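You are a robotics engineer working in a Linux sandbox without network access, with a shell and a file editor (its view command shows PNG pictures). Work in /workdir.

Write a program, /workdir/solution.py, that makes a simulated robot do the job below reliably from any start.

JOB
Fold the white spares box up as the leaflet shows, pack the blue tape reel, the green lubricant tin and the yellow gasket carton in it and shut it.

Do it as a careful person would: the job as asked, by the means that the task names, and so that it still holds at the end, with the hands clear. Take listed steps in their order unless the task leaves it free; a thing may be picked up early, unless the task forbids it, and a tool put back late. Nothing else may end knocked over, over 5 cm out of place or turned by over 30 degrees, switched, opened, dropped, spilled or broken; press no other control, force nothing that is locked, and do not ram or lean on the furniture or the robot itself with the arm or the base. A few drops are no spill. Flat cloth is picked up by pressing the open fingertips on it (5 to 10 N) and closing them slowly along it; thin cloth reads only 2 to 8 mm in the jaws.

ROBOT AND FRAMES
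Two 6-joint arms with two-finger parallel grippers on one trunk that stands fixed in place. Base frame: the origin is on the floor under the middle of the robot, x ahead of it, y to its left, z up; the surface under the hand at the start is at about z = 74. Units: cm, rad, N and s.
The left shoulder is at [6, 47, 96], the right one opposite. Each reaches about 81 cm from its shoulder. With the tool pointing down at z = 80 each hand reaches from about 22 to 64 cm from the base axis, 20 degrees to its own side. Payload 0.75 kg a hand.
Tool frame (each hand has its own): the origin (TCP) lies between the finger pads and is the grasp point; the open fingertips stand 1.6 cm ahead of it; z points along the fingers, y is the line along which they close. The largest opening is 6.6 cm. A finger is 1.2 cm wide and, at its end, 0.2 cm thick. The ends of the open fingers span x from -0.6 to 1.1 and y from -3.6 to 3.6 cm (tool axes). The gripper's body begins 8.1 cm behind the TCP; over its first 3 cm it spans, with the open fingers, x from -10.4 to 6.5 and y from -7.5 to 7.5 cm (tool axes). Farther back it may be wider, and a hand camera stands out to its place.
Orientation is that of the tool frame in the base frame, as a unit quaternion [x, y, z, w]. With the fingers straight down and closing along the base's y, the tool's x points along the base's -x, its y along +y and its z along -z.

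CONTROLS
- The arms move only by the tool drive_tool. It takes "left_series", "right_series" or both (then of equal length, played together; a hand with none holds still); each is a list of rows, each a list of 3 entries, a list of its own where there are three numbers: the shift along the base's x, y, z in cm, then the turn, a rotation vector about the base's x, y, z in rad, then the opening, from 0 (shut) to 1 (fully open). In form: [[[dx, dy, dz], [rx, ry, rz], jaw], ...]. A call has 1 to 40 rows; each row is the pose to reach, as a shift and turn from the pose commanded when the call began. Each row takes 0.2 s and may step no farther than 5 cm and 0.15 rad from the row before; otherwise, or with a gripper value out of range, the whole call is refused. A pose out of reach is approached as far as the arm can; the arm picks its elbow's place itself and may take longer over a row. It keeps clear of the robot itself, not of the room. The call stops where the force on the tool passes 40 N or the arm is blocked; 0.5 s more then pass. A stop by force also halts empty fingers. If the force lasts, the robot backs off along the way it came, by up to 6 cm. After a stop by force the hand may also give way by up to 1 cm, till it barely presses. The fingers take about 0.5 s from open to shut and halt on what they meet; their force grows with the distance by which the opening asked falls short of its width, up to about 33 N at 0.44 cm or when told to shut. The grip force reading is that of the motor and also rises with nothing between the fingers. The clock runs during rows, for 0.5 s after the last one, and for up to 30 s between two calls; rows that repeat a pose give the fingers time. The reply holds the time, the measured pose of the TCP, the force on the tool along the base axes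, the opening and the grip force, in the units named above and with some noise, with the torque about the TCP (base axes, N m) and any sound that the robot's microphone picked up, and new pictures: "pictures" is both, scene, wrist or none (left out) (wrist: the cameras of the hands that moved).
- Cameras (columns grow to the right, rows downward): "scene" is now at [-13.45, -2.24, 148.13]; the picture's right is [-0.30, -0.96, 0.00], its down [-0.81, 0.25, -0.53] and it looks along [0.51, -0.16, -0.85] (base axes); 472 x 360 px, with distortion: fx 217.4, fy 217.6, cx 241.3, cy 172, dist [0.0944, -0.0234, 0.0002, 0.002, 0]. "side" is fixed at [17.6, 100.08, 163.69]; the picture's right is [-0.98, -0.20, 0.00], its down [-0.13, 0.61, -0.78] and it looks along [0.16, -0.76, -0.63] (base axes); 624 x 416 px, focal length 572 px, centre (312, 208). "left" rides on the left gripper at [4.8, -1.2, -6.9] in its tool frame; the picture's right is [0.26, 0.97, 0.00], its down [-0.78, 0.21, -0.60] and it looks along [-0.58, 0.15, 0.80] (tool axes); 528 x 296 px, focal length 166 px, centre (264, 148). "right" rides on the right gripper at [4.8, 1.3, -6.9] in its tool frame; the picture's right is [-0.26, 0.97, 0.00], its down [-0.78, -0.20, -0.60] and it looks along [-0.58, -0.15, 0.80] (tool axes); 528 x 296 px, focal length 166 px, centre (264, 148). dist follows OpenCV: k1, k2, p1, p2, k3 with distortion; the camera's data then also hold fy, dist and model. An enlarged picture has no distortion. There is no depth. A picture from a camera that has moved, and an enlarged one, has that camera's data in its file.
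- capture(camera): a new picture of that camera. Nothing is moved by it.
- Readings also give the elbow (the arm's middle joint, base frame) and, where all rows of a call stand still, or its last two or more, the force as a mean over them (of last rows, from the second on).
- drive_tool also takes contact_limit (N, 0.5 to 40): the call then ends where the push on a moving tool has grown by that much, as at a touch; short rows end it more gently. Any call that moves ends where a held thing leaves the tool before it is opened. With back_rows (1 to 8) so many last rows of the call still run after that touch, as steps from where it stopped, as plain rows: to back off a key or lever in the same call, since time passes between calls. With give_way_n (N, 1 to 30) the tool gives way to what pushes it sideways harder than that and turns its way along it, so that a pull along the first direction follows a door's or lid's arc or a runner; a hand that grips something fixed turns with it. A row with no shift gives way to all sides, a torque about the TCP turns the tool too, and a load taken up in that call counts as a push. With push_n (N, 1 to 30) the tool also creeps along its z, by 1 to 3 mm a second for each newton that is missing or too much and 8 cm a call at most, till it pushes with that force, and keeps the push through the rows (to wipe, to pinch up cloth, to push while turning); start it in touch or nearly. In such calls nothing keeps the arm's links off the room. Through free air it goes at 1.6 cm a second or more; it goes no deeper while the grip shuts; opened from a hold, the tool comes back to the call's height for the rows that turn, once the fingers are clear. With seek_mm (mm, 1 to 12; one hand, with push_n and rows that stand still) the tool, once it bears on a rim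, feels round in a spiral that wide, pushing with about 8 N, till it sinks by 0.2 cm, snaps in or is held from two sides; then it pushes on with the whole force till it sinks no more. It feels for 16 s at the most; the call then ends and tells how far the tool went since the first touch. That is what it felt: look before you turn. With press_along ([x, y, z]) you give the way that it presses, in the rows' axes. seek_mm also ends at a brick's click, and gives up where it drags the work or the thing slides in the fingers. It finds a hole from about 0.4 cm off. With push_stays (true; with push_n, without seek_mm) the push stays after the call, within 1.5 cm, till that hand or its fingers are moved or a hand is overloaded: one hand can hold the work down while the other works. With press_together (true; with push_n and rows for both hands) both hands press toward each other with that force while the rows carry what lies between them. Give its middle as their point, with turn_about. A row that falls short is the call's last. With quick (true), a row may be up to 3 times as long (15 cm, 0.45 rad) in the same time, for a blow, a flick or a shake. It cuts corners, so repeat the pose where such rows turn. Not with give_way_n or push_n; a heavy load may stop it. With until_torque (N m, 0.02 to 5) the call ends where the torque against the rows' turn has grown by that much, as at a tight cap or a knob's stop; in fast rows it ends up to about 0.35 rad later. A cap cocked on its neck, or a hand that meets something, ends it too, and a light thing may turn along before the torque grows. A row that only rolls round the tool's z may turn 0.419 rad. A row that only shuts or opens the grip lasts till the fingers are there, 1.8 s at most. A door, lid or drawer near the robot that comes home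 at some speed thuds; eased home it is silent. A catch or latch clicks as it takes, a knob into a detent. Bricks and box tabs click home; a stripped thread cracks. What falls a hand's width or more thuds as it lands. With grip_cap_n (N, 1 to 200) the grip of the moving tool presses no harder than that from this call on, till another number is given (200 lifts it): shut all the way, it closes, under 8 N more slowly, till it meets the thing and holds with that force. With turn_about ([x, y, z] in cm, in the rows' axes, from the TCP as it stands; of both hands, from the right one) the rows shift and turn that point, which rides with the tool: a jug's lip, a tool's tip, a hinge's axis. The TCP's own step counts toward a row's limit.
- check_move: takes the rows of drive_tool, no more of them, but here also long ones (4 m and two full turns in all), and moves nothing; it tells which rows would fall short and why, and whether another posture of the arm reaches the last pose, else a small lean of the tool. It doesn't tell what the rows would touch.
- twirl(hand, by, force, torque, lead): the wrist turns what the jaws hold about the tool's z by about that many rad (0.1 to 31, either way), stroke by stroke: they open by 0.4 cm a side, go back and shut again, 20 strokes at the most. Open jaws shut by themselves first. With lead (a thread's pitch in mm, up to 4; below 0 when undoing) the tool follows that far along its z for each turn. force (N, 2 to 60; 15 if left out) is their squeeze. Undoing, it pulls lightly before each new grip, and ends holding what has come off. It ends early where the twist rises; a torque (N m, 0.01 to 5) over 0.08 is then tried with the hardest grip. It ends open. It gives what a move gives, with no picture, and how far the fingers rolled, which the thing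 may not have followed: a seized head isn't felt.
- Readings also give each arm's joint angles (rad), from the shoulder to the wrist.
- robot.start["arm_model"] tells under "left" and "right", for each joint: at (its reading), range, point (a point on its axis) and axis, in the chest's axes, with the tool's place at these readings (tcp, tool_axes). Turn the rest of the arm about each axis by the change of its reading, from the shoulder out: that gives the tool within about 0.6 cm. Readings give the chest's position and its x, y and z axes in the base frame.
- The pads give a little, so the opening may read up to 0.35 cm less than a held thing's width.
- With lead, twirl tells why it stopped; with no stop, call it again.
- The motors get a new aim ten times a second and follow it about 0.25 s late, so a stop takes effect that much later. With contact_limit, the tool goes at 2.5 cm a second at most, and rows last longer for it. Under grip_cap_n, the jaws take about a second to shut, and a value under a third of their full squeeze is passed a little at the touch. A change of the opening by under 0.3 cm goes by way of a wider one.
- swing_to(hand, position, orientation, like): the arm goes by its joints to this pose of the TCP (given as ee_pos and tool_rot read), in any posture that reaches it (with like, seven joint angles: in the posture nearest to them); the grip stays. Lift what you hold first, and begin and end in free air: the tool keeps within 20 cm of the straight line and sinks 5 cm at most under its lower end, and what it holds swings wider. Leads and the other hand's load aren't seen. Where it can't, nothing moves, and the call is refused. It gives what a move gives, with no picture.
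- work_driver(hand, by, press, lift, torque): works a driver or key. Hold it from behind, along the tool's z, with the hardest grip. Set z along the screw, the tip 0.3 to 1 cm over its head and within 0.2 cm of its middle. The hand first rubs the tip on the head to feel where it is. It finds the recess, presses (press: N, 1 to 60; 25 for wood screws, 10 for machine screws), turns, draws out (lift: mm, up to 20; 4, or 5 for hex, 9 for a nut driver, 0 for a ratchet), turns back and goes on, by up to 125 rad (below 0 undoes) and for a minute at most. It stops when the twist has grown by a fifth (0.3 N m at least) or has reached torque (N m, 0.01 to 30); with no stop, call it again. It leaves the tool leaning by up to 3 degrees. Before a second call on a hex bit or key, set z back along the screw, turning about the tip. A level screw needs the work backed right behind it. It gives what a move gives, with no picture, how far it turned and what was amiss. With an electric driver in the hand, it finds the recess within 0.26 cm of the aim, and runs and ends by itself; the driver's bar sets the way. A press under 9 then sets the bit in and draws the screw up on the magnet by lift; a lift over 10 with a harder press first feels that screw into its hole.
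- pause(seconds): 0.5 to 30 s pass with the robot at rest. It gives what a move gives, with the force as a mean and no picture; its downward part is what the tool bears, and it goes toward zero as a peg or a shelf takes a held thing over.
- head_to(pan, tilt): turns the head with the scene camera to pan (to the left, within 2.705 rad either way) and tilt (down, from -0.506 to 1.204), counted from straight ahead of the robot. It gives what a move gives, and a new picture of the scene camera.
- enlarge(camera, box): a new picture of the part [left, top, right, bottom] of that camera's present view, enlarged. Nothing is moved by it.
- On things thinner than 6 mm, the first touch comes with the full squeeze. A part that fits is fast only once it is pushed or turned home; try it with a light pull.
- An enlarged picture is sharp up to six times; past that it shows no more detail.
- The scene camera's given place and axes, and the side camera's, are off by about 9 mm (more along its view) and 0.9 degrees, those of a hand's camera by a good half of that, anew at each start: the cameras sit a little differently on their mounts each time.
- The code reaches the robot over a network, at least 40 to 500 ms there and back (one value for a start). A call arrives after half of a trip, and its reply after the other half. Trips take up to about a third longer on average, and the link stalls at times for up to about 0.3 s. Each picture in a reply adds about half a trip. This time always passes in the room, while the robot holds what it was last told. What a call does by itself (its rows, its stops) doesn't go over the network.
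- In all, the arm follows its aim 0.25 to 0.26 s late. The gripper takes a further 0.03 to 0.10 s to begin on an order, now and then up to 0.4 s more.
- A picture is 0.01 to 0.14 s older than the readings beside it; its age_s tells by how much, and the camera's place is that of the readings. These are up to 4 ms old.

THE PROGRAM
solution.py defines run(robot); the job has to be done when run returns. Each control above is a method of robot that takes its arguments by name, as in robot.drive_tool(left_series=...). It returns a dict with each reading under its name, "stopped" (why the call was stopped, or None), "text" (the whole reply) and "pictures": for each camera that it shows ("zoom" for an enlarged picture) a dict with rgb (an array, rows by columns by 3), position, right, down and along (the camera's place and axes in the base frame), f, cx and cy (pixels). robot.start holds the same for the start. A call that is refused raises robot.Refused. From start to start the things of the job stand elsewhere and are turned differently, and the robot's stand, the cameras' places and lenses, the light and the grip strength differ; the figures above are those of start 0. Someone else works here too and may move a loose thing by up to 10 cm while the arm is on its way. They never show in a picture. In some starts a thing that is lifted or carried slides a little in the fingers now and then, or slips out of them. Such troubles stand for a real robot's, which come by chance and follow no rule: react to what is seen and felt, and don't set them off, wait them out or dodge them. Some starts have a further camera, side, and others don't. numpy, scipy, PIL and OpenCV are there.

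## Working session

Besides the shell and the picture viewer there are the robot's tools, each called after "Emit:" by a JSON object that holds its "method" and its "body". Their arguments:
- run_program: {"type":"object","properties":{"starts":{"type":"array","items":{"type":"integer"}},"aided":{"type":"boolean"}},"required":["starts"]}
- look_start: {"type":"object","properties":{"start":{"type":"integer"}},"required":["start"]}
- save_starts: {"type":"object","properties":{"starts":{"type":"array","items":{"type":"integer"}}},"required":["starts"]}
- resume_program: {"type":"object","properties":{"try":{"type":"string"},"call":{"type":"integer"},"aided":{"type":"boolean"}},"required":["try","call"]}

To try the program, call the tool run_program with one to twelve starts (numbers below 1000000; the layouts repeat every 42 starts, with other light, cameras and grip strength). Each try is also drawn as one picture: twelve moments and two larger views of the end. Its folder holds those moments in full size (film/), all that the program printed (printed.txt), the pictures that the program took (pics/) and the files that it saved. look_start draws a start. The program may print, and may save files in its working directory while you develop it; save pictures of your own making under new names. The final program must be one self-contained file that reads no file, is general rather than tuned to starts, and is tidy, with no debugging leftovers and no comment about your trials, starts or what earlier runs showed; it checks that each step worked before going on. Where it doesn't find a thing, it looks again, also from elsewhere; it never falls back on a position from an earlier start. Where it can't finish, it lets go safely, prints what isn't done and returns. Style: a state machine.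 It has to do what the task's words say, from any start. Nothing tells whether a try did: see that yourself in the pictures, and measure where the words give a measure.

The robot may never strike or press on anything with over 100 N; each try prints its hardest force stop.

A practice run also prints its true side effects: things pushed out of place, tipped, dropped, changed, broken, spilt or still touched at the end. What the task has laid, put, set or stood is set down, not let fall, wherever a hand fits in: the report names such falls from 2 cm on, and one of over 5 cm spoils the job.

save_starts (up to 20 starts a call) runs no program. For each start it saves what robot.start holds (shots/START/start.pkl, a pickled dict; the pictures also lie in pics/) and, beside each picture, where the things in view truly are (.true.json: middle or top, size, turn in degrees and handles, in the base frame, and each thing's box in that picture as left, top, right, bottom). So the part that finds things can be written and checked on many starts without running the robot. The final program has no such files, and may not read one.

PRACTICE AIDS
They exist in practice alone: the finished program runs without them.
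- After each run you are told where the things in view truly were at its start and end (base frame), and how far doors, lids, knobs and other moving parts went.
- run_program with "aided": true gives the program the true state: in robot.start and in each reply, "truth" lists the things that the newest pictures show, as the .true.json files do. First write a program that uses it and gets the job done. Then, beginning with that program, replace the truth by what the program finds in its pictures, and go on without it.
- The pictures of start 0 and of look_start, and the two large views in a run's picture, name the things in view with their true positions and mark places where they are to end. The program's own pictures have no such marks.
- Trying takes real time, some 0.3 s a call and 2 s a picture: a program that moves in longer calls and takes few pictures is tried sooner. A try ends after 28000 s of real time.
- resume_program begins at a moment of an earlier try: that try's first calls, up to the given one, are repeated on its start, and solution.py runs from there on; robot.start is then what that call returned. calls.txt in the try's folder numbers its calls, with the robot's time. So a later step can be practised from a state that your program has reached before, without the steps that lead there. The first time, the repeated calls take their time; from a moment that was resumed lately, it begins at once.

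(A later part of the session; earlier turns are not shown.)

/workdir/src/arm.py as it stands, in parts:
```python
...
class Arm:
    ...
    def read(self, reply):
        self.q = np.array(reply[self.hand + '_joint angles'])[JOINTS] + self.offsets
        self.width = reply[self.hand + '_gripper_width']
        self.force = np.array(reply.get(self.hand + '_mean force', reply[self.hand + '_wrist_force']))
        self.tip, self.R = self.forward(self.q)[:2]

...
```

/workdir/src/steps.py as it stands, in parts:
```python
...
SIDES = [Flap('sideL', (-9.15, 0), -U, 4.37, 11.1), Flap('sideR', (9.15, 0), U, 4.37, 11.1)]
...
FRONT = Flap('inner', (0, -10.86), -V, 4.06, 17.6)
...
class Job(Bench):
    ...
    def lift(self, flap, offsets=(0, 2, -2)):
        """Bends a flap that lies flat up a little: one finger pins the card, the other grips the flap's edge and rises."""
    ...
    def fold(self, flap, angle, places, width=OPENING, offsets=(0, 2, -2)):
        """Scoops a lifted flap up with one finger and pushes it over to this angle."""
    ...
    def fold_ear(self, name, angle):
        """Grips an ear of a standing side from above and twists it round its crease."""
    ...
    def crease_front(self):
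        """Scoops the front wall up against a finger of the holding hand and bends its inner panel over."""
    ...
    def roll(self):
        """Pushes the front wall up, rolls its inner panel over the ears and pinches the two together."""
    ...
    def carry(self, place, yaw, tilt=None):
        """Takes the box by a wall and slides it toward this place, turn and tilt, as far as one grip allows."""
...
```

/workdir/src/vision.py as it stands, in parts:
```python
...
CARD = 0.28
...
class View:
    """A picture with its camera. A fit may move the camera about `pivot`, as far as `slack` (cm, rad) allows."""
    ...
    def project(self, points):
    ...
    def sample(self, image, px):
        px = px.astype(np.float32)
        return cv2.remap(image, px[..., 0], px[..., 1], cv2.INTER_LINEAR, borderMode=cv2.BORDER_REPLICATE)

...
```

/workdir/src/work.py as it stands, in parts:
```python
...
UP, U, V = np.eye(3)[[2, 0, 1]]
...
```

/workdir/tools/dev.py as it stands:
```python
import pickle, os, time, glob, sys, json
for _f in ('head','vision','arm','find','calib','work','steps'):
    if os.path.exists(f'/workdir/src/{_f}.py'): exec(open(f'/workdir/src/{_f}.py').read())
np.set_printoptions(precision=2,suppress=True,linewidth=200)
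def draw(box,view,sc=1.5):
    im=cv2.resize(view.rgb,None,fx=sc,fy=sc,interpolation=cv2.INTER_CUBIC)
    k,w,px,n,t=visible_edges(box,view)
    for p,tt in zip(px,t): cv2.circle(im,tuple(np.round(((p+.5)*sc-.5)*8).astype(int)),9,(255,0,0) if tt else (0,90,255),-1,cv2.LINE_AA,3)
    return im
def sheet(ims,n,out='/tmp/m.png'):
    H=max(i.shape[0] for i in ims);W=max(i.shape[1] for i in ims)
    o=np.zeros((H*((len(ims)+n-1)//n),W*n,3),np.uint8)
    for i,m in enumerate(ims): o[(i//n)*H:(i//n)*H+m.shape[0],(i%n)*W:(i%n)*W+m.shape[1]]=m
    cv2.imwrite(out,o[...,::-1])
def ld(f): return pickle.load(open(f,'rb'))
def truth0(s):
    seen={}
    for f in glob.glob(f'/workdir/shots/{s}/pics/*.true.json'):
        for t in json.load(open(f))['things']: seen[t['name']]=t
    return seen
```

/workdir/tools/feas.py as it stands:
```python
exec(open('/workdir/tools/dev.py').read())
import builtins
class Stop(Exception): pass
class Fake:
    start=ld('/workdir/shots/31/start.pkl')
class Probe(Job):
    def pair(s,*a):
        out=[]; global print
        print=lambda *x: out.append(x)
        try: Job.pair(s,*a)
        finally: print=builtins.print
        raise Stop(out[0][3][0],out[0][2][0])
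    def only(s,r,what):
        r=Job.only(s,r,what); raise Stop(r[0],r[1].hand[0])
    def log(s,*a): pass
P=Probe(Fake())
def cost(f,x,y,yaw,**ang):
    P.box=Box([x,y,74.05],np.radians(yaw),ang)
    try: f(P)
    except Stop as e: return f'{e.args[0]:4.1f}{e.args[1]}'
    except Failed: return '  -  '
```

Emit:
{"method": "run_program", "body": {"starts": [8,9,23,27], "aided": true}}

```text
start 8: the program ran to its end; ended at 8 s after 4 calls; force stops 0; side effects: none; picture: runs/078_start8/film.png
truly, at the start (base frame, cm): white spares box middle [35.8, 15.3, 74.1], turned -66.0 degrees; blue tape reel middle [23.2, 0.0, 74.8], turned 8.0 degrees; white spares box inside top [35.9, 15.4, 74.3], turned -66.0 degrees; green lubricant tin middle [37.1, -2.3, 74.9], turned -39.0 degrees; yellow gasket carton middle [45.6, -9.4, 74.9], turned 132.0 degrees; black diffuser middle [39.9, -24.2, 75.2], turned -90.0 degrees; black diffuser middle [31.1, -24.2, 75.2], turned -90.0 degrees; black diffuser middle [48.7, -24.2, 75.2], turned -90.0 degrees; cream impeller middle [39.9, -33.0, 75.0], turned -56.0 degrees; black diffuser middle [22.3, -24.2, 75.2], turned -90.0 degrees; cream impeller middle [31.1, -33.0, 75.0], turned -73.0 degrees; white spares box right front ear middle [32.7, 1.6, 74.1], turned to -0.0 degrees (shut 90.0, open 0.0); cream impeller middle [48.7, -33.0, 75.0], turned -39.0 degrees; white spares box right side middle [40.3, 4.9, 74.1], turned to 0.0 degrees (shut 90.0, open 0.0); white spares box front wall middle [28.4, 12.1, 74.1], turned to -0.0 degrees (shut 90.0, open 0.0); white spares box wall top middle [26.1, 11.1, 74.1], turned to -0.0 degrees (shut 90.0, open 0.0)
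truly, at the end (base frame, cm): white spares box middle [35.8, 15.3, 74.1], turned -66.0 degrees; blue tape reel middle [23.2, 0.0, 74.8], turned 8.0 degrees; white spares box inside top [35.9, 15.4, 74.3], turned -66.0 degrees; green lubricant tin middle [37.1, -2.3, 74.9], turned -39.0 degrees; yellow gasket carton middle [45.6, -9.4, 74.9], turned 132.0 degrees; black thumb knob middle [32.8, 41.8, 74.9], turned -90.0 degrees; clamp bridge middle [25.8, 45.0, 74.7], turned 0.0 degrees; black thumb knob middle [32.8, 48.2, 74.9], turned -90.0 degrees; blue valve cap middle [40.0, 41.8, 75.7], turned -90.0 degrees; blue valve cap middle [40.0, 48.2, 75.7], turned -90.0 degrees; clamp bridge middle [20.3, 45.0, 74.7], turned 0.0 degrees; cream impeller middle [31.1, -33.0, 75.0], turned -73.0 degrees; cream impeller middle [22.3, -33.0, 75.0], turned -90.0 degrees; cream impeller middle [39.9, -33.0, 75.0], turned -56.0 degrees; blue valve cap middle [46.8, 41.8, 75.7], turned -90.0 degrees; blue valve cap middle [46.8, 48.2, 75.7], turned -90.0 degrees
truly, parts that move: white spares box right front ear turns from 90 (shut) to 0 (open) degrees: -0 at the start, -0 to -0 on the way, -0 at the end; white spares box right side turns from 90 (shut) to 0 (open) degrees: 0 at the start, 0 to 0 on the way, 0 at the end; white spares box front wall turns from 90 (shut) to 0 (open) degrees: -0 at the start, -0 to -0 on the way, -0 at the end; white spares box wall top turns from 90 (shut) to 0 (open) degrees: -0 at the start, -0 to -0 on the way, -0 at the end
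514.0 519.1 7.3

start 9: the program ran to its end; ended at 8 s after 4 calls; force stops 0; side effects: none; picture: runs/078_start9/film.png
truly, at the start (base frame, cm): white spares box middle [26.7, 20.2, 74.1], turned -79.0 degrees; blue tape reel middle [31.4, -0.1, 74.8], turned 138.0 degrees; white spares box inside top [26.9, 20.3, 74.3], turned -79.0 degrees; green lubricant tin middle [50.3, 8.0, 74.9], turned -45.0 degrees; yellow gasket carton middle [42.4, 0.0, 74.9], turned 90.0 degrees; white spares box right side middle [28.9, 9.1, 74.1], turned to 0.0 degrees (shut 90.0, open 0.0); white spares box right back ear middle [36.8, 10.7, 74.1], turned to 0.0 degrees (shut 90.0, open 0.0); black diffuser middle [31.1, -19.2, 75.2], turned -90.0 degrees; black diffuser middle [39.9, -19.2, 75.2], turned -90.0 degrees; white spares box right front ear middle [20.8, 7.6, 74.1], turned to -0.0 degrees (shut 90.0, open 0.0); white spares box left lid wing middle [40.3, 33.4, 74.1], turned to 0.0 degrees (shut 90.0, open 0.0); white spares box right lid wing middle [44.3, 13.2, 74.1], turned to 0.0 degrees (shut 90.0, open 0.0); blue valve cap middle [46.8, 46.8, 75.7], turned -90.0 degrees; blue valve cap middle [40.0, 46.8, 75.7], turned -90.0 degrees; black diffuser middle [22.3, -19.2, 75.2], turned -90.0 degrees; black diffuser middle [48.7, -19.2, 75.2], turned -90.0 degrees
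truly, at the end (base frame, cm): white spares box middle [26.7, 20.2, 74.1], turned -79.0 degrees; blue tape reel middle [31.4, -0.1, 74.8], turned 138.0 degrees; white spares box inside top [26.9, 20.3, 74.3], turned -79.0 degrees; green lubricant tin middle [50.3, 8.0, 74.9], turned -45.0 degrees; yellow gasket carton middle [42.4, 0.0, 74.9], turned 90.0 degrees; black thumb knob middle [32.8, 46.8, 74.9], turned -90.0 degrees; blue valve cap middle [40.0, 46.8, 75.7], turned -90.0 degrees; clamp bridge middle [25.8, 50.0, 74.7], turned 0.0 degrees; white spares box left back ear middle [32.4, 32.9, 74.1], turned to 0.0 degrees (shut 90.0, open 0.0); black thumb knob middle [32.8, 53.2, 74.9], turned -90.0 degrees; clamp bridge middle [20.3, 50.0, 74.7], turned 0.0 degrees; blue valve cap middle [40.0, 53.2, 75.7], turned -90.0 degrees; white spares box left side middle [24.5, 31.3, 74.1], turned to 0.0 degrees (shut 90.0, open 0.0); white spares box left lid wing middle [40.3, 33.4, 74.1], turned to 0.0 degrees (shut 90.0, open 0.0); cream impeller middle [31.1, -28.0, 75.0], turned -73.0 degrees; blue valve cap middle [46.8, 46.8, 75.7], turned -90.0 degrees
truly, parts that move: white spares box right side turns from 90 (shut) to 0 (open) degrees: 0 at the start, 0 to 0 on the way, 0 at the end; white spares box right back ear turns from 90 (shut) to 0 (open) degrees: 0 at the start, 0 to 0 on the way, 0 at the end; white spares box right front ear turns from 90 (shut) to 0 (open) degrees: -0 at the start, -0 to -0 on the way, -0 at the end; white spares box left lid wing turns from 90 (shut) to 0 (open) degrees: 0 at the start, 0 to 0 on the way, 0 at the end; white spares box right lid wing turns from 90 (shut) to 0 (open) degrees: 0 at the start, 0 to 0 on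 the way, 0 at the end; white spares box left back ear turns from 90 (shut) to 0 (open) degrees: 0 at the start, 0 to 0 on the way, 0 at the end; white spares box left side turns from 90 (shut) to 0 (open) degrees: 0 at the start, 0 to 0 on the way, 0 at the end
515.4 520.4 7.5

start 23: the program ran to its end; ended at 8 s after 4 calls; force stops 0; side effects: none; picture: runs/078_start23/film.png
truly, at the start (base frame, cm): white spares box middle [44.7, 30.0, 74.1], turned -61.0 degrees; blue tape reel middle [47.7, 9.7, 74.8], turned 6.0 degrees; white spares box inside top [44.9, 30.1, 74.3], turned -61.0 degrees; green lubricant tin middle [43.4, -3.1, 74.9], turned 106.0 degrees; yellow gasket carton middle [58.8, 12.7, 74.9], turned 0.0 degrees; white spares box left side middle [39.2, 39.9, 74.1], turned to 0.0 degrees (shut 90.0, open 0.0); black diffuser middle [32.3, -14.2, 75.2], turned -90.0 degrees; white spares box left front ear middle [32.0, 35.8, 74.1], turned to -0.0 degrees (shut 90.0, open 0.0); white spares box left back ear middle [46.2, 43.7, 74.1], turned to 0.0 degrees (shut 90.0, open 0.0); black thumb knob middle [42.8, 51.8, 74.9], turned -90.0 degrees; black diffuser middle [41.1, -14.2, 75.2], turned -90.0 degrees; clamp bridge middle [35.8, 55.0, 74.7], turned 0.0 degrees; white spares box front wall middle [37.7, 26.0, 74.1], turned to -0.0 degrees (shut 90.0, open 0.0); clamp bridge middle [30.3, 55.0, 74.7], turned 0.0 degrees; blue valve cap middle [50.0, 51.8, 75.7], turned -90.0 degrees; white spares box wall top middle [35.5, 24.8, 74.1], turned to -0.0 degrees (shut 90.0, open 0.0)
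truly, at the end (base frame, cm): white spares box middle [44.7, 30.0, 74.1], turned -61.0 degrees; blue tape reel middle [47.7, 9.7, 74.8], turned 6.0 degrees; white spares box inside top [44.9, 30.1, 74.3], turned -61.0 degrees; green lubricant tin middle [43.4, -3.1, 74.9], turned 106.0 degrees; yellow gasket carton middle [58.8, 12.7, 74.9], turned 0.0 degrees; white spares box left front ear middle [32.0, 35.8, 74.1], turned to -0.0 degrees (shut 90.0, open 0.0); white spares box left side middle [39.2, 39.9, 74.1], turned to 0.0 degrees (shut 90.0, open 0.0); clamp bridge middle [30.3, 55.0, 74.7], turned 0.0 degrees; clamp bridge middle [35.8, 55.0, 74.7], turned 0.0 degrees; black thumb knob middle [42.8, 51.8, 74.9], turned -90.0 degrees; white spares box left back ear middle [46.2, 43.7, 74.1], turned to 0.0 degrees (shut 90.0, open 0.0); white spares box front wall middle [37.7, 26.0, 74.1], turned to -0.0 degrees (shut 90.0, open 0.0); white spares box wall top middle [35.5, 24.8, 74.1], turned to -0.0 degrees (shut 90.0, open 0.0); white spares box inner wall middle [33.4, 23.6, 74.1], turned to 0.0 degrees (shut 90.0, open 0.0); cream impeller middle [32.3, -23.0, 75.0], turned -90.0 degrees; black thumb knob middle [42.8, 58.2, 74.9], turned -90.0 degrees
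truly, parts that move: white spares box left side turns from 90 (shut) to 0 (open) degrees: 0 at the start, 0 to 0 on the way, 0 at the end; white spares box left front ear turns from 90 (shut) to 0 (open) degrees: -0 at the start, -0 to -0 on the way, -0 at the end; white spares box left back ear turns from 90 (shut) to 0 (open) degrees: 0 at the start, 0 to 0 on the way, 0 at the end; white spares box front wall turns from 90 (shut) to 0 (open) degrees: -0 at the start, -0 to -0 on the way, -0 at the end; white spares box wall top turns from 90 (shut) to 0 (open) degrees: -0 at the start, -0 to -0 on the way, -0 at the end; white spares box inner wall turns from 90 (shut) to 0 (open) degrees: 0 at the start, 0 to 0 on the way, 0 at the end
509.5 514.8 7.7

start 27: the program ran to its end; ended at 7 s after 4 calls; force stops 0; side effects: none; picture: runs/078_start27/film.png
truly, at the start (base frame, cm): white spares box middle [40.9, 14.9, 74.1], turned -26.0 degrees; blue tape reel middle [30.8, -3.2, 74.8], turned -117.0 degrees; white spares box inside top [41.0, 15.0, 74.3], turned -26.0 degrees; green lubricant tin middle [54.1, -9.8, 74.9], turned 158.0 degrees; yellow gasket carton middle [45.2, -10.3, 74.9], turned -156.0 degrees; white spares box left side middle [30.7, 19.8, 74.1], turned to 0.0 degrees (shut 90.0, open 0.0); white spares box left front ear middle [27.2, 12.3, 74.1], turned to -0.0 degrees (shut 90.0, open 0.0); white spares box left back ear middle [34.2, 27.0, 74.1], turned to 0.0 degrees (shut 90.0, open 0.0); white spares box front wall middle [37.5, 7.6, 74.1], turned to -0.0 degrees (shut 90.0, open 0.0); white spares box wall top middle [36.4, 5.4, 74.1], turned to -0.0 degrees (shut 90.0, open 0.0); white spares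 box inner wall middle [35.3, 3.2, 74.1], turned to 0.0 degrees (shut 90.0, open 0.0); white spares box back wall middle [44.4, 22.2, 74.1], turned to -0.0 degrees (shut 90.0, open 0.0); black diffuser middle [32.3, -24.2, 75.2], turned -90.0 degrees; white spares box left lid wing middle [38.6, 33.7, 74.1], turned to 0.0 degrees (shut 90.0, open 0.0); black diffuser middle [41.1, -24.2, 75.2], turned -90.0 degrees; white spares box lid middle [47.7, 29.0, 74.1], turned to -0.0 degrees (shut 90.0, open 0.0)
truly, at the end (base frame, cm): white spares box middle [40.9, 14.9, 74.1], turned -26.0 degrees; blue tape reel middle [30.8, -3.2, 74.8], turned -117.0 degrees; white spares box inside top [41.0, 15.0, 74.3], turned -26.0 degrees; green lubricant tin middle [54.1, -9.8, 74.9], turned 158.0 degrees; yellow gasket carton middle [45.2, -10.3, 74.9], turned -156.0 degrees; clamp bridge middle [30.3, 45.0, 74.7], turned 0.0 degrees; clamp bridge middle [35.8, 45.0, 74.7], turned 0.0 degrees; cream impeller middle [32.3, -33.0, 75.0], turned -90.0 degrees; black thumb knob middle [42.8, 41.8, 74.9], turned -90.0 degrees; white spares box left lid wing middle [38.6, 33.7, 74.1], turned to 0.0 degrees (shut 90.0, open 0.0); black thumb knob middle [42.8, 48.2, 74.9], turned -90.0 degrees; cream impeller middle [41.1, -33.0, 75.0], turned -73.0 degrees; white spares box left back ear middle [34.2, 27.0, 74.1], turned to 0.0 degrees (shut 90.0, open 0.0); black diffuser middle [32.3, -24.2, 75.2], turned -90.0 degrees; blue valve cap middle [50.0, 41.8, 75.7], turned -90.0 degrees; blue valve cap middle [50.0, 48.2, 75.7], turned -90.0 degrees
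truly, parts that move: white spares box left side turns from 90 (shut) to 0 (open) degrees: 0 at the start, 0 to 0 on the way, 0 at the end; white spares box left front ear turns from 90 (shut) to 0 (open) degrees: -0 at the start, -0 to -0 on the way, -0 at the end; white spares box left back ear turns from 90 (shut) to 0 (open) degrees: 0 at the start, 0 to 0 on the way, 0 at the end; white spares box front wall turns from 90 (shut) to 0 (open) degrees: -0 at the start, -0 to -0 on the way, -0 at the end; white spares box wall top turns from 90 (shut) to 0 (open) degrees: -0 at the start, -0 to -0 on the way, -0 at the end; white spares box inner wall turns from 90 (shut) to 0 (open) degrees: 0 at the start, 0 to 0 on the way, 0 at the end; white spares box back wall turns from 90 (shut) to 0 (open) degrees: -0 at the start, -0 to -0 on the way, -0 at the end; white spares box left lid wing turns from 90 (shut) to 0 (open) degrees: 0 at the start, 0 to 0 on the way, 0 at the end
515.2 521.5 7.0
```

```bash
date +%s | awk '{print $1%10000}'; cd /workdir; tail -n 2 runs/07[89]*/printed.txt runs/08*/printed.txt
```

```text
526
==> runs/078_start23/printed.txt <==
509.5 514.8 7.7

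==> runs/078_start27/printed.txt <==
515.2 521.5 7.0

==> runs/078_start8/printed.txt <==
514.0 519.1 7.3

==> runs/078_start9/printed.txt <==
515.4 520.4 7.5tail: cannot open 'runs/08*/printed.txt' for reading: No such file or directory
```

```bash
cd /workdir; cat > /tmp/t.py <<'E'
exec(open('/workdir/tools/dev.py').read())
ims=[]
for n in (8,23):
    sc,z,*_=ld(f'runs/078_start{n}/survey.pkl')
    print(z['rgb'].shape,z['f'],sc['position'])
    ims+= [cv2.resize(sc['rgb'],None,fx=1.5,fy=1.5),cv2.resize(z['rgb'],None,fx=1.5,fy=1.5)]
sheet(ims,2)
E
python3 /tmp/t.py; cat shots/8/pics/000_scene.true.json | python3 -c "
import json,sys
for t in json.load(sys.stdin)['things'][:8]: print(t)"
```

```text
(357, 472, 3) 282.0 [-12.93   1.99 148.61]
(357, 472, 3) 289.9 [-12.94   1.97 148.58]
{'name': 'white spares box', 'centre': [35.8, 15.3, 74.1], 'size': [18.3, 11.8, 0.3], 'yaw': -66.0, 'tilt': 0, 'foot_top_z': [74.0, 74.3], 'box': [201, 135, 246, 166]}
{'name': 'blue tape reel', 'centre': [23.2, 0.0, 74.8], 'size': [5.0, 5.0, 1.6], 'yaw': 8.0, 'tilt': 0, 'foot_top_z': [74.0, 75.6], 'box': [248, 170, 260, 180]}
{'name': 'white spares box inside', 'top': [35.9, 15.4, 74.3], 'size': [15.6, 8.1], 'yaw': -66.0}
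{'name': 'green lubricant tin', 'centre': [37.1, -2.3, 74.9], 'size': [4.4, 4.4, 1.7], 'yaw': -39.0, 'tilt': 0, 'foot_top_z': [74.0, 75.7], 'box': [256, 145, 267, 155]}
{'name': 'yellow gasket carton', 'centre': [45.6, -9.4, 74.9], 'size': [6.2, 4.2, 1.8], 'yaw': 132.0, 'tilt': 0, 'foot_top_z': [74.0, 75.8], 'box': [269, 130, 286, 144]}
{'name': 'black diffuser', 'centre': [39.9, -24.2, 75.2], 'size': [4.7, 4.7, 2.4], 'yaw': -90.0, 'tilt': 0, 'foot_top_z': [74.0, 76.4], 'box': [305, 144, 317, 155]}
{'name': 'black diffuser', 'centre': [31.1, -24.2, 75.2], 'size': [4.7, 4.7, 2.4], 'yaw': -90.0, 'tilt': 0, 'foot_top_z': [74.0, 76.4], 'box': [305, 160, 318, 172]}
{'name': 'black diffuser', 'centre': [48.7, -24.2, 75.2], 'size': [4.7, 4.7, 2.4], 'yaw': -90.0, 'tilt': 0, 'foot_top_z': [74.0, 76.4], 'box': [304, 128, 315, 139]}
```

View /tmp/m.png

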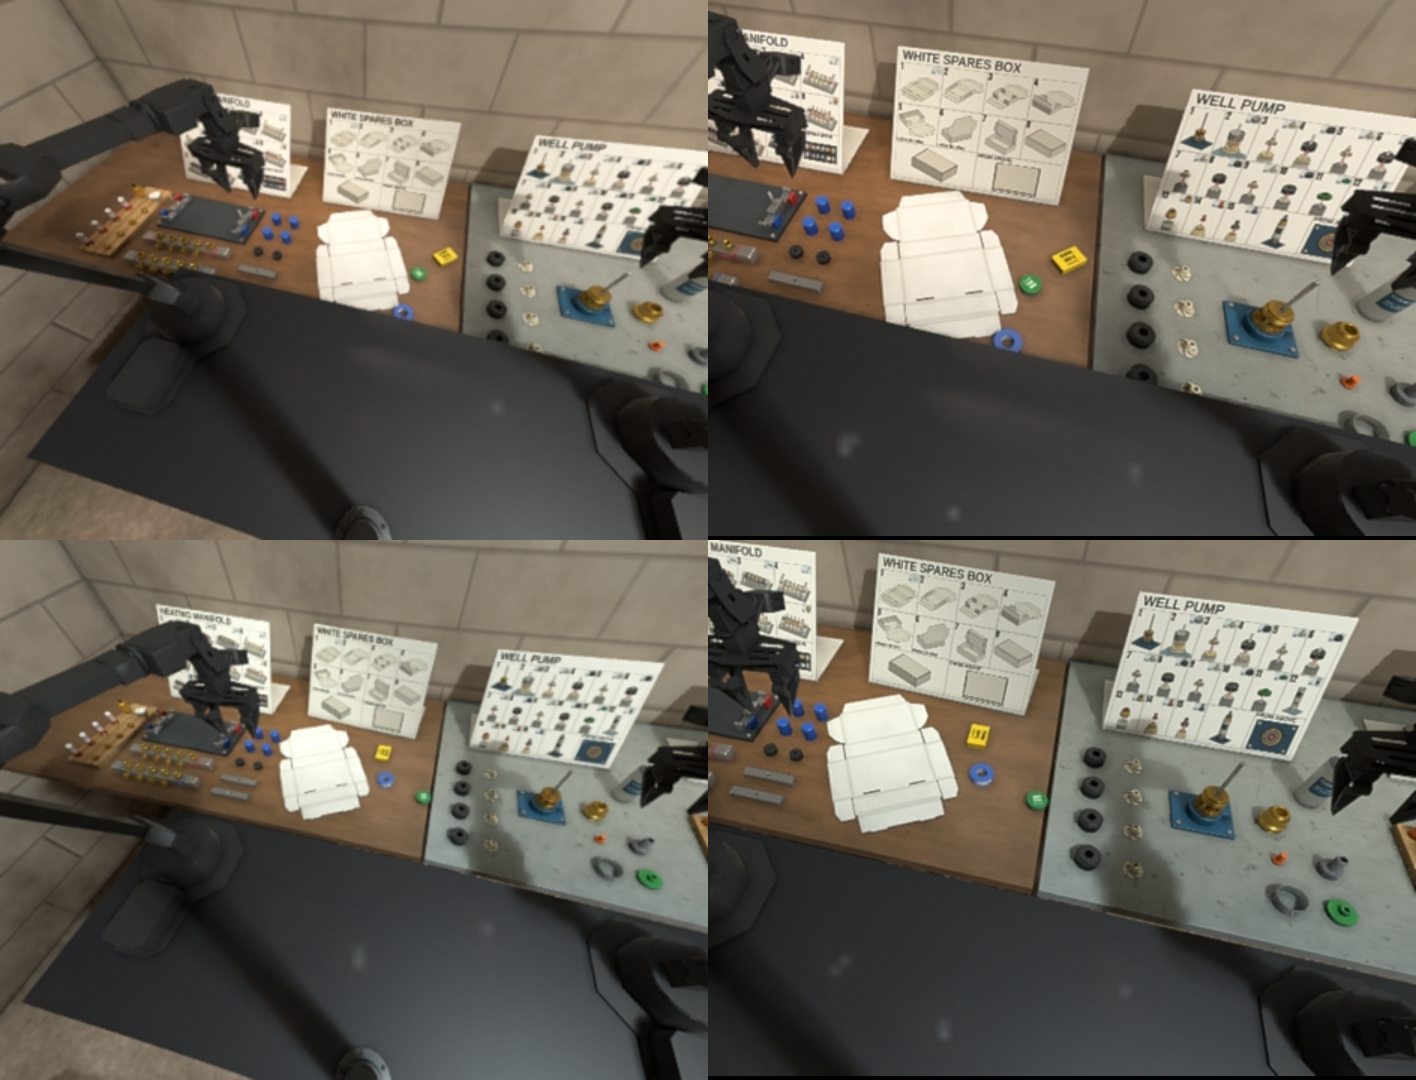

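```bash
cd /workdir; cat > /tmp/f1.py <<'E'
exec(open('/workdir/tools/feas.py').read())
import sys
X=(31,33,35,37,39)
if sys.argv[1]=='a':
  ops={f.name:(lambda p,f=f:p.fold(f,156,[(0.05*(6+u),f.out*u+v*V+CARD*UP) for u in (-5,-2.5,0) for v in (-3,0,3)]),{f.name:14}) for f in SIDES}
  ops.update({'l'+f.name:(lambda p,f=f:p.lift(f),{}) for f in SIDES})
  Y=(3,8,13); W=(-105,-90,-75,-60,-45,-30,0)
else:
  ops={e:(lambda p,e=e:p.fold_ear(e,166),dict(sideL=95,sideR=95)) for e in ('earFL','earFR','earBR','earBL')}
  Y=(3,8,13); W=(-105,-90,-75,-60,-45,-30,-15,0)
for n,(f,A) in ops.items():
    t=time.time()
    for w in W: print(n,'%4d'%w,' | '.join(' '.join(cost(f,x,y,w,**A) for x in X) for y in Y),flush=True)
    print(time.time()-t)
E
(OMP_NUM_THREADS=1 python3 /tmp/f1.py a > /tmp/fa.txt 2>&1 &) ; (OMP_NUM_THREADS=1 python3 /tmp/f1.py b > /tmp/fb.txt 2>&1 &); sleep 1; python3 - <<'E'
exec(open('/workdir/tools/dev.py').read())
for n in (8,23,9,27):
    sc,z,T,*_=ld(f'runs/078_start{n}/survey.pkl')
    v=View(z)
    def c(p):
        px=v.project(np.array(p,float)+np.random.uniform(-.4,.4,(1,30,3))*[1,1,0]); rgb=np.median(v.sample(v.rgb,px)[0],0); l=np.log(rgb+6)
        return f'{rgb} rg {l[0]-l[1]:.2f} gb {l[1]-l[2]:.2f}'
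    ye={8:-15,23:-5,9:-10,27:-15}[n]
    print(n)
    for k in ('blue tape reel','green lubricant tin','yellow gasket carton','white spares box'):
        p=np.array(T[k]['centre'])+[0,0,T[k]['size'][2]/2]+([1.7,0,0] if 'reel' in k else [1.3,0,0]); print('  ',k,c(p))
    print('   wood',c([56,ye+2,74]),'grey',c([45,ye-3,74]),'diff',c([41,ye-9,76]))
E
```

```text
8
   blue tape reel [ 88. 112. 174.] rg -0.23 gb -0.42
   green lubricant tin [102.5 129.   79.5] rg -0.22 gb 0.46
   yellow gasket carton [193.  163.5  68.5] rg 0.16 gb 0.82
   white spares box [247. 237. 220.] rg 0.04 gb 0.07
   wood [112.  83.  61.] rg 0.28 gb 0.28 grey [108.5 104.5  91. ] rg 0.04 gb 0.13 diff [54.  51.5 47. ] rg 0.04 gb 0.08
23
   blue tape reel [ 94.5 104.  139.5] rg -0.09 gb -0.28
   green lubricant tin [ 86.5 112.   71. ] rg -0.24 gb 0.43
   yellow gasket carton [246.5 215.   75.5] rg 0.13 gb 1.00
   white spares box [234.  235.5 220. ] rg -0.01 gb 0.07
   wood [127.5 100.   73. ] rg 0.23 gb 0.29 grey [139. 146. 136.] rg -0.05 gb 0.07 diff [8. 8. 8.] rg 0.00 gb 0.00
9
   blue tape reel [ 94.  119.  178.5] rg -0.22 gb -0.39
   green lubricant tin [ 88.  131.5  71. ] rg -0.38 gb 0.58
   yellow gasket carton [238.  199.   63.5] rg 0.17 gb 1.08
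   white spares box [251. 233. 209.] rg 0.07 gb 0.11
   wood [141. 103.  75.] rg 0.30 gb 0.30 grey [165. 155. 136.] rg 0.06 gb 0.13 diff [53.  47.5 41.5] rg 0.10 gb 0.12
27
   blue tape reel [83.  87.  92.5] rg -0.04 gb -0.06
   green lubricant tin [154. 201. 157.] rg -0.26 gb 0.24
   yellow gasket carton [150.5 135.5  43. ] rg 0.10 gb 1.06
   white spares box [255. 255. 255.] rg 0.00 gb 0.00
   wood [113.  93.  72.] rg 0.18 gb 0.24 grey [122.5 129.  118.5] rg -0.05 gb 0.08 diff [65.  69.  68.5] rg -0.05 gb 0.01
```

```bash
sleep 100; cat /tmp/fa.txt /tmp/fb.txt | sed 's/   -  / -/g; s/  -  /  - /g'
```

```text
sideL -105  1.0l  1.0l  1.0l  0.8l  0.7l |  1.0l  1.0l  0.9l  0.9l  0.8l |  1.0l  1.0l  1.0l  0.9l  0.9l
sideL  -90  1.5l  1.4l  1.2l  1.1l  1.0l |  1.5l  1.4l  1.2l  1.2l  1.1l |  1.4l  1.3l  1.2l  1.2l  1.2l
sideL  -75  2.4l  2.1l  2.0l  1.8l  1.7l |  2.2l  2.1l  1.9l  1.8l  1.7l |  2.1l  1.9l  1.9l  1.7l  1.7l
sideL  -60 -  8.0l  4.0l  2.8l  2.7l | -  7.9l  3.9l  2.7l  2.5l | -  7.7l  3.8l  2.5l  2.5l
sideL  -45 - - - -  7.9l | - - - -  7.6l | - - - -  7.8l
sideL  -30 - - - - - | - - - - - | - - - - -
sideL    0 - - - - - | - - - - - | - - - - -
71.87324666976929
sideR -105  2.4r  2.2r  2.0r  2.0r  1.9r |  2.6r  2.4r  2.2r  2.1r  2.0r |  2.7r  2.5r  2.3r  2.1r  2.0r
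sideR  -90  1.6r  1.5r  1.2r  1.1r  1.1r |  1.7r  1.5r  1.3r  1.2r  1.1r |  1.8r  1.6r  1.4r  1.3r  1.2r
sideR  -75  1.0r  1.0r  0.9r  0.7r  0.7r |  1.1r  1.0r  0.9r  0.8r  0.8r |  1.1r  1.0r  1.0r  1.1r  1.2r
sideR  -60  0.6r  0.6r  0.7r  0.8r  0.9r |  0.8r  0.9r  1.0r  1.0r  1.2r |  1.2r  1.2r  1.5r  1.6r  1.8r
sideR  -45  0.7r  0.8r  1.1r  1.5r  1.7r |  1.0r  1.5r  1.6r  2.2r  3.3r |  1.7r  2.2r  3.4r  3.8r  5.5r
sideR  -30  2.3r  3.2r  3.6r  4.9r - |  4.2r  4.5r - - - | - - - - -
sideR    0 - - - - - | - - - - - |  5.0l  7.5l - - -
87.0961651802063
lsideL -105  0.3l  0.3l  0.3l  0.4l  0.5l |  0.3l  0.3l  0.3l  0.3l  0.3l |  0.3l  0.3l  0.3l  0.3l  0.3l
lsideL  -90  0.2l  0.2l  0.3l  0.3l  0.5l |  0.2l  0.2l  0.2l  0.2l  0.3l |  0.3l  0.3l  0.3l  0.3l  0.3l
lsideL  -75  0.4l  0.2l  0.2l  0.3l  0.4l |  0.4l  0.2l  0.2l  0.2l  0.2l |  0.5l  0.3l  0.3l  0.2l  0.2l
lsideL  -60  5.4l  0.5l  0.2l  0.2l  0.4l |  5.5l  0.6l  0.2l  0.1l  0.1l |  5.6l  0.7l  0.3l  0.2l  0.2l
lsideL  -45 -  5.3l  0.7l  0.3l  0.4l | -  5.4l  0.7l  0.2l  0.1l | -  5.6l  0.8l  0.2l  0.1l
lsideL  -30 - - -  1.7l  0.5l | - - -  1.7l  0.3l | - - -  1.7l  0.3l
lsideL    0 - - - -  5.3l | - - - -  5.1l | - - - -  5.0l
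4.616868495941162
lsideR -105  1.1r  1.2r  2.0r  4.6r - |  1.0l  0.7l  0.8l  1.0l  1.3l |  0.9l  0.7l  0.6l  0.6l  0.5l
lsideR  -90  0.7r  0.9r  1.5r  2.5r  5.4r |  0.8l  1.0l  1.5l  2.5l  5.6l |  0.9l  0.8l  0.7l  0.6l  0.8l
lsideR  -75  0.7r  0.8r  1.2r  1.9r  3.7r |  1.3l  2.1l  4.9l - - |  1.5l  1.2l  1.0l  0.9l  1.3l
lsideR  -60  0.7r  0.8r  1.0r  1.6r  2.9r |  1.6l  4.8l  6.8r - - |  2.9l  2.1l  1.6l  1.2l  2.6l
lsideR  -45  0.7r  0.8r  1.0r  1.4r  2.6r |  1.4l  3.4l  6.0r - - |  2.8l  2.3l  1.8l  1.3l -
lsideR  -30  0.7r  0.8r  1.2r  2.7r  4.9r |  1.0l  1.5l  4.0l - - |  1.4l  1.3l  1.2l  1.1l  2.3l
lsideR    0  0.9l  1.3l  3.2l  5.9l - |  0.6l  0.6l  0.8l  1.0l  2.2l |  0.7l  0.7l  0.6l  0.6l  0.7l
23.986482620239258
earFL -105  4.3l  2.7l  2.7l  2.7l  2.8l |  4.9l  3.0l  2.8l  2.8l  2.9l |  6.5l  4.5l  4.5l  4.0l  3.6l
earFL  -90 - 13.6l  2.9l  2.8l  2.8l | - 14.1l  3.3l  3.8l  4.1l | - 14.6l  3.7l  3.8l  4.5l
earFL  -75 - - 14.9l  2.8l  2.5l | - - 15.2l  3.3l  3.4l | - - 17.2l  5.4l  5.3l
earFL  -60 - - - 15.0l  3.1l | - - - 16.6l  4.9l | - - - 21.3l -
earFL  -45 - - - -  8.7l | - - - -  8.2l | - - - - -
earFL  -30 - - 19.3r 15.3r  6.9r | - - - - - | - - - - -
earFL  -15 - 20.6r 19.8r 22.4r  5.4r | - 22.5r 22.8r 13.4r - | - - - - -
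earFL    0 - - -  7.5r  3.8r | - - -  7.8r  4.0r | - - - - -
79.0177698135376
earFR -105 - - 15.1r  3.1r  2.4r | - - 15.9r  3.7r  2.6r | - - 18.3r - -
earFR  -90 - 13.2r  2.3r  2.0r  2.0r | - 13.0r  2.2r  2.2r  2.3r | - 14.0r  4.3r  3.5r  3.9r
earFR  -75  4.2r  2.6r  2.6r  2.6r  2.6r |  4.2r  2.5r  2.5r  2.6r  2.7r |  4.5r  3.4r  5.3r  5.5r -
earFR  -60  3.1r  3.1r  3.1r  3.2r  3.3r |  3.0r  3.0r  3.1r  3.4r  3.8r |  4.0r  5.3r - - -
earFR  -45  3.9r  3.7r  3.8r  3.2r  3.4r |  5.2r  5.2r  4.3r  4.0r - | - - - - -
earFR  -30  3.0r  2.9r  2.7r  2.6r  2.4r |  3.2r  3.1r  5.2r - - | - - - - -
```

```bash
cd /workdir; cat > /tmp/f2.py <<'E'
exec(open('/workdir/tools/feas.py').read())
X=(41,44,47,50,53)
f=SIDES[0]
ops={f.name:(lambda p,f=f:p.fold(f,156,[(0.05*(6+u),f.out*u+v*V+CARD*UP) for u in (-5,-2.5,0) for v in (-3,0,3)]),{f.name:14}),'lift':(lambda p:p.lift(f),{}),
 'carry':(lambda p:p.carry(np.array([35,5.]),-1.4),{f.name:95})}
for n,(g,A) in ops.items():
    for w in (-26,3): print(n,'%4d'%w,' | '.join(' '.join(cost(g,x,y,w,**A) for x in X) for y in (2,7)),flush=True)
E
OMP_NUM_THREADS=1 python3 /tmp/f2.py| sed 's/   -  / -/g; s/  -  /  - /g'; tail -n +16 /tmp/fb.txt | sed 's/   -  / -/g; s/  -  /  - /g'
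```

```text
sideL  -26 -  8.7l  2.3l  2.3l  2.6l | -  9.1l  2.9l  3.2l  5.4l
sideL    3 - -  3.0r  1.5r  1.8r | - -  3.0r  4.2l  6.8l
lift  -26  1.0l  3.4l - - - |  0.2l  0.5l  1.2l  7.8l -
lift    3  0.9l  1.8l  5.3l - - |  0.4l  0.6l  0.9l  2.8l  8.1l
carry  -26  0.2l  0.2l  0.2l  0.2l  0.5l |  0.1l  0.1l  0.1l  0.1l  0.2l
carry    3  0.2l  0.2l  0.2l  0.4l  0.5l |  0.2l  0.2l  0.2l  0.2l  0.2l
earFR  -15  2.8r  2.4r  2.4r  3.8r - |  4.3r - - - - | - - - - -
earFR    0  5.1r  6.3r - - - | - 24.2l - - - | - 13.5l 15.8l - -
144.81110978126526
earBR -105  2.0r  1.9r  1.8r  1.8r  1.8r |  2.0r  2.0r  2.0r  2.8r  3.8r |  3.6r - - - -
earBR  -90  3.3r  3.1r  2.7r  2.7r  2.8r |  3.3r  2.8r  3.4r  5.5r - | - - - - -
earBR  -75  4.9r  3.8r  3.6r  3.7r  4.6r |  5.7r  6.4r - - - | - - 15.1l 14.6l  8.2l
earBR  -60 17.6r  6.9r  7.7r - - | - - - 11.0l - | - 12.9l 10.7l  6.5l  6.4l
```

```bash
cd /workdir; df -h . | tail -1; du -sh runs; ls runs/078_start8 runs/078_start8/pics; cat runs/078_start8/pics/*zoom.json | tr -d ' \n' | cut -c1-600; echo; tail -n +20 /tmp/fb.txt | sed 's/   -  / -/g; s/  -  /  - /g'
cat > /tmp/f3.py <<'E'
exec(open('/workdir/tools/feas.py').read())
X=(31,33,35,37,39)
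S=dict(sideL=90,sideR=90,earBL=88,earBR=88,earFL=90,earFR=90)
ops={'lift':(lambda p:p.lift(FRONT),S),'crease':(lambda p:p.crease_front(),dict(S,inner=12)),'roll':(lambda p:p.roll(),dict(S,front=20,top=25,inner=15))}
for n,(g,A) in ops.items():
    for w in (-15,0,15): print(n,'%4d'%w,' | '.join(' '.join(cost(g,x,y,w,**A) for x in X) for y in (2,5,7,9)),flush=True)
E
cp -r src /tmp/src_old; sed -i 's#/workdir/src/#/tmp/src_old/#g' /dev/null; (OMP_NUM_THREADS=1 python3 /tmp/f3.py > /tmp/fc.txt 2>&1 &)
```

```text
/dev/vda        252G  2.6G   79G   4% /
830M	runs
runs/078_start8:
calls.txt
film
film.png
pics
printed.txt
solution.py
survey.pkl

runs/078_start8/pics:
000_left.json
000_left.png
000_right.json
000_right.png
000_scene.json
000_scene.png
000_side.json
000_side.png
004_scene.json
004_scene.png
005_zoom.json
005_zoom.png
{"position":[-12.93,1.99,148.61],"right":[0.2477,-0.9688,0.0],"down":[-0.7871,-0.2012,-0.5831],"along":[0.5649,0.1444,-0.8124],"f":282.0,"cx":159.7,"cy":174.5,"age_s":0.028}

earBR  -90  3.3r  3.1r  2.7r  2.7r  2.8r |  3.3r  2.8r  3.4r  5.5r - | - - - - -
earBR  -75  4.9r  3.8r  3.6r  3.7r  4.6r |  5.7r  6.4r - - - | - - 15.1l 14.6l  8.2l
earBR  -60 17.6r  6.9r  7.7r - - | - - - 11.0l - | - 12.9l 10.7l  6.5l  6.4l
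earBR  -45 - - - - - | - 16.1l 14.3l 13.9l - | - 13.5l  6.9l  5.6l  5.7l
earBR  -30 - 16.8l - - - | 11.5l  6.4l  5.1l  6.0l  7.3l |  8.6l  5.6l  5.4l  3.9l  3.6l
earBR  -15  6.2l  5.7l  5.8l - - |  5.7l  4.7l  3.8l  3.7l  4.3l |  4.8l  4.5l  1.9l  2.6l  2.7l
earBR    0  4.1l  2.9l  2.7l  3.1l  7.1l |  3.6l  2.7l  2.3l  2.0l  2.0l |  3.6l  2.9l  2.4l  2.1l  2.0lsed: couldn't edit /dev/null: not a regular file
```

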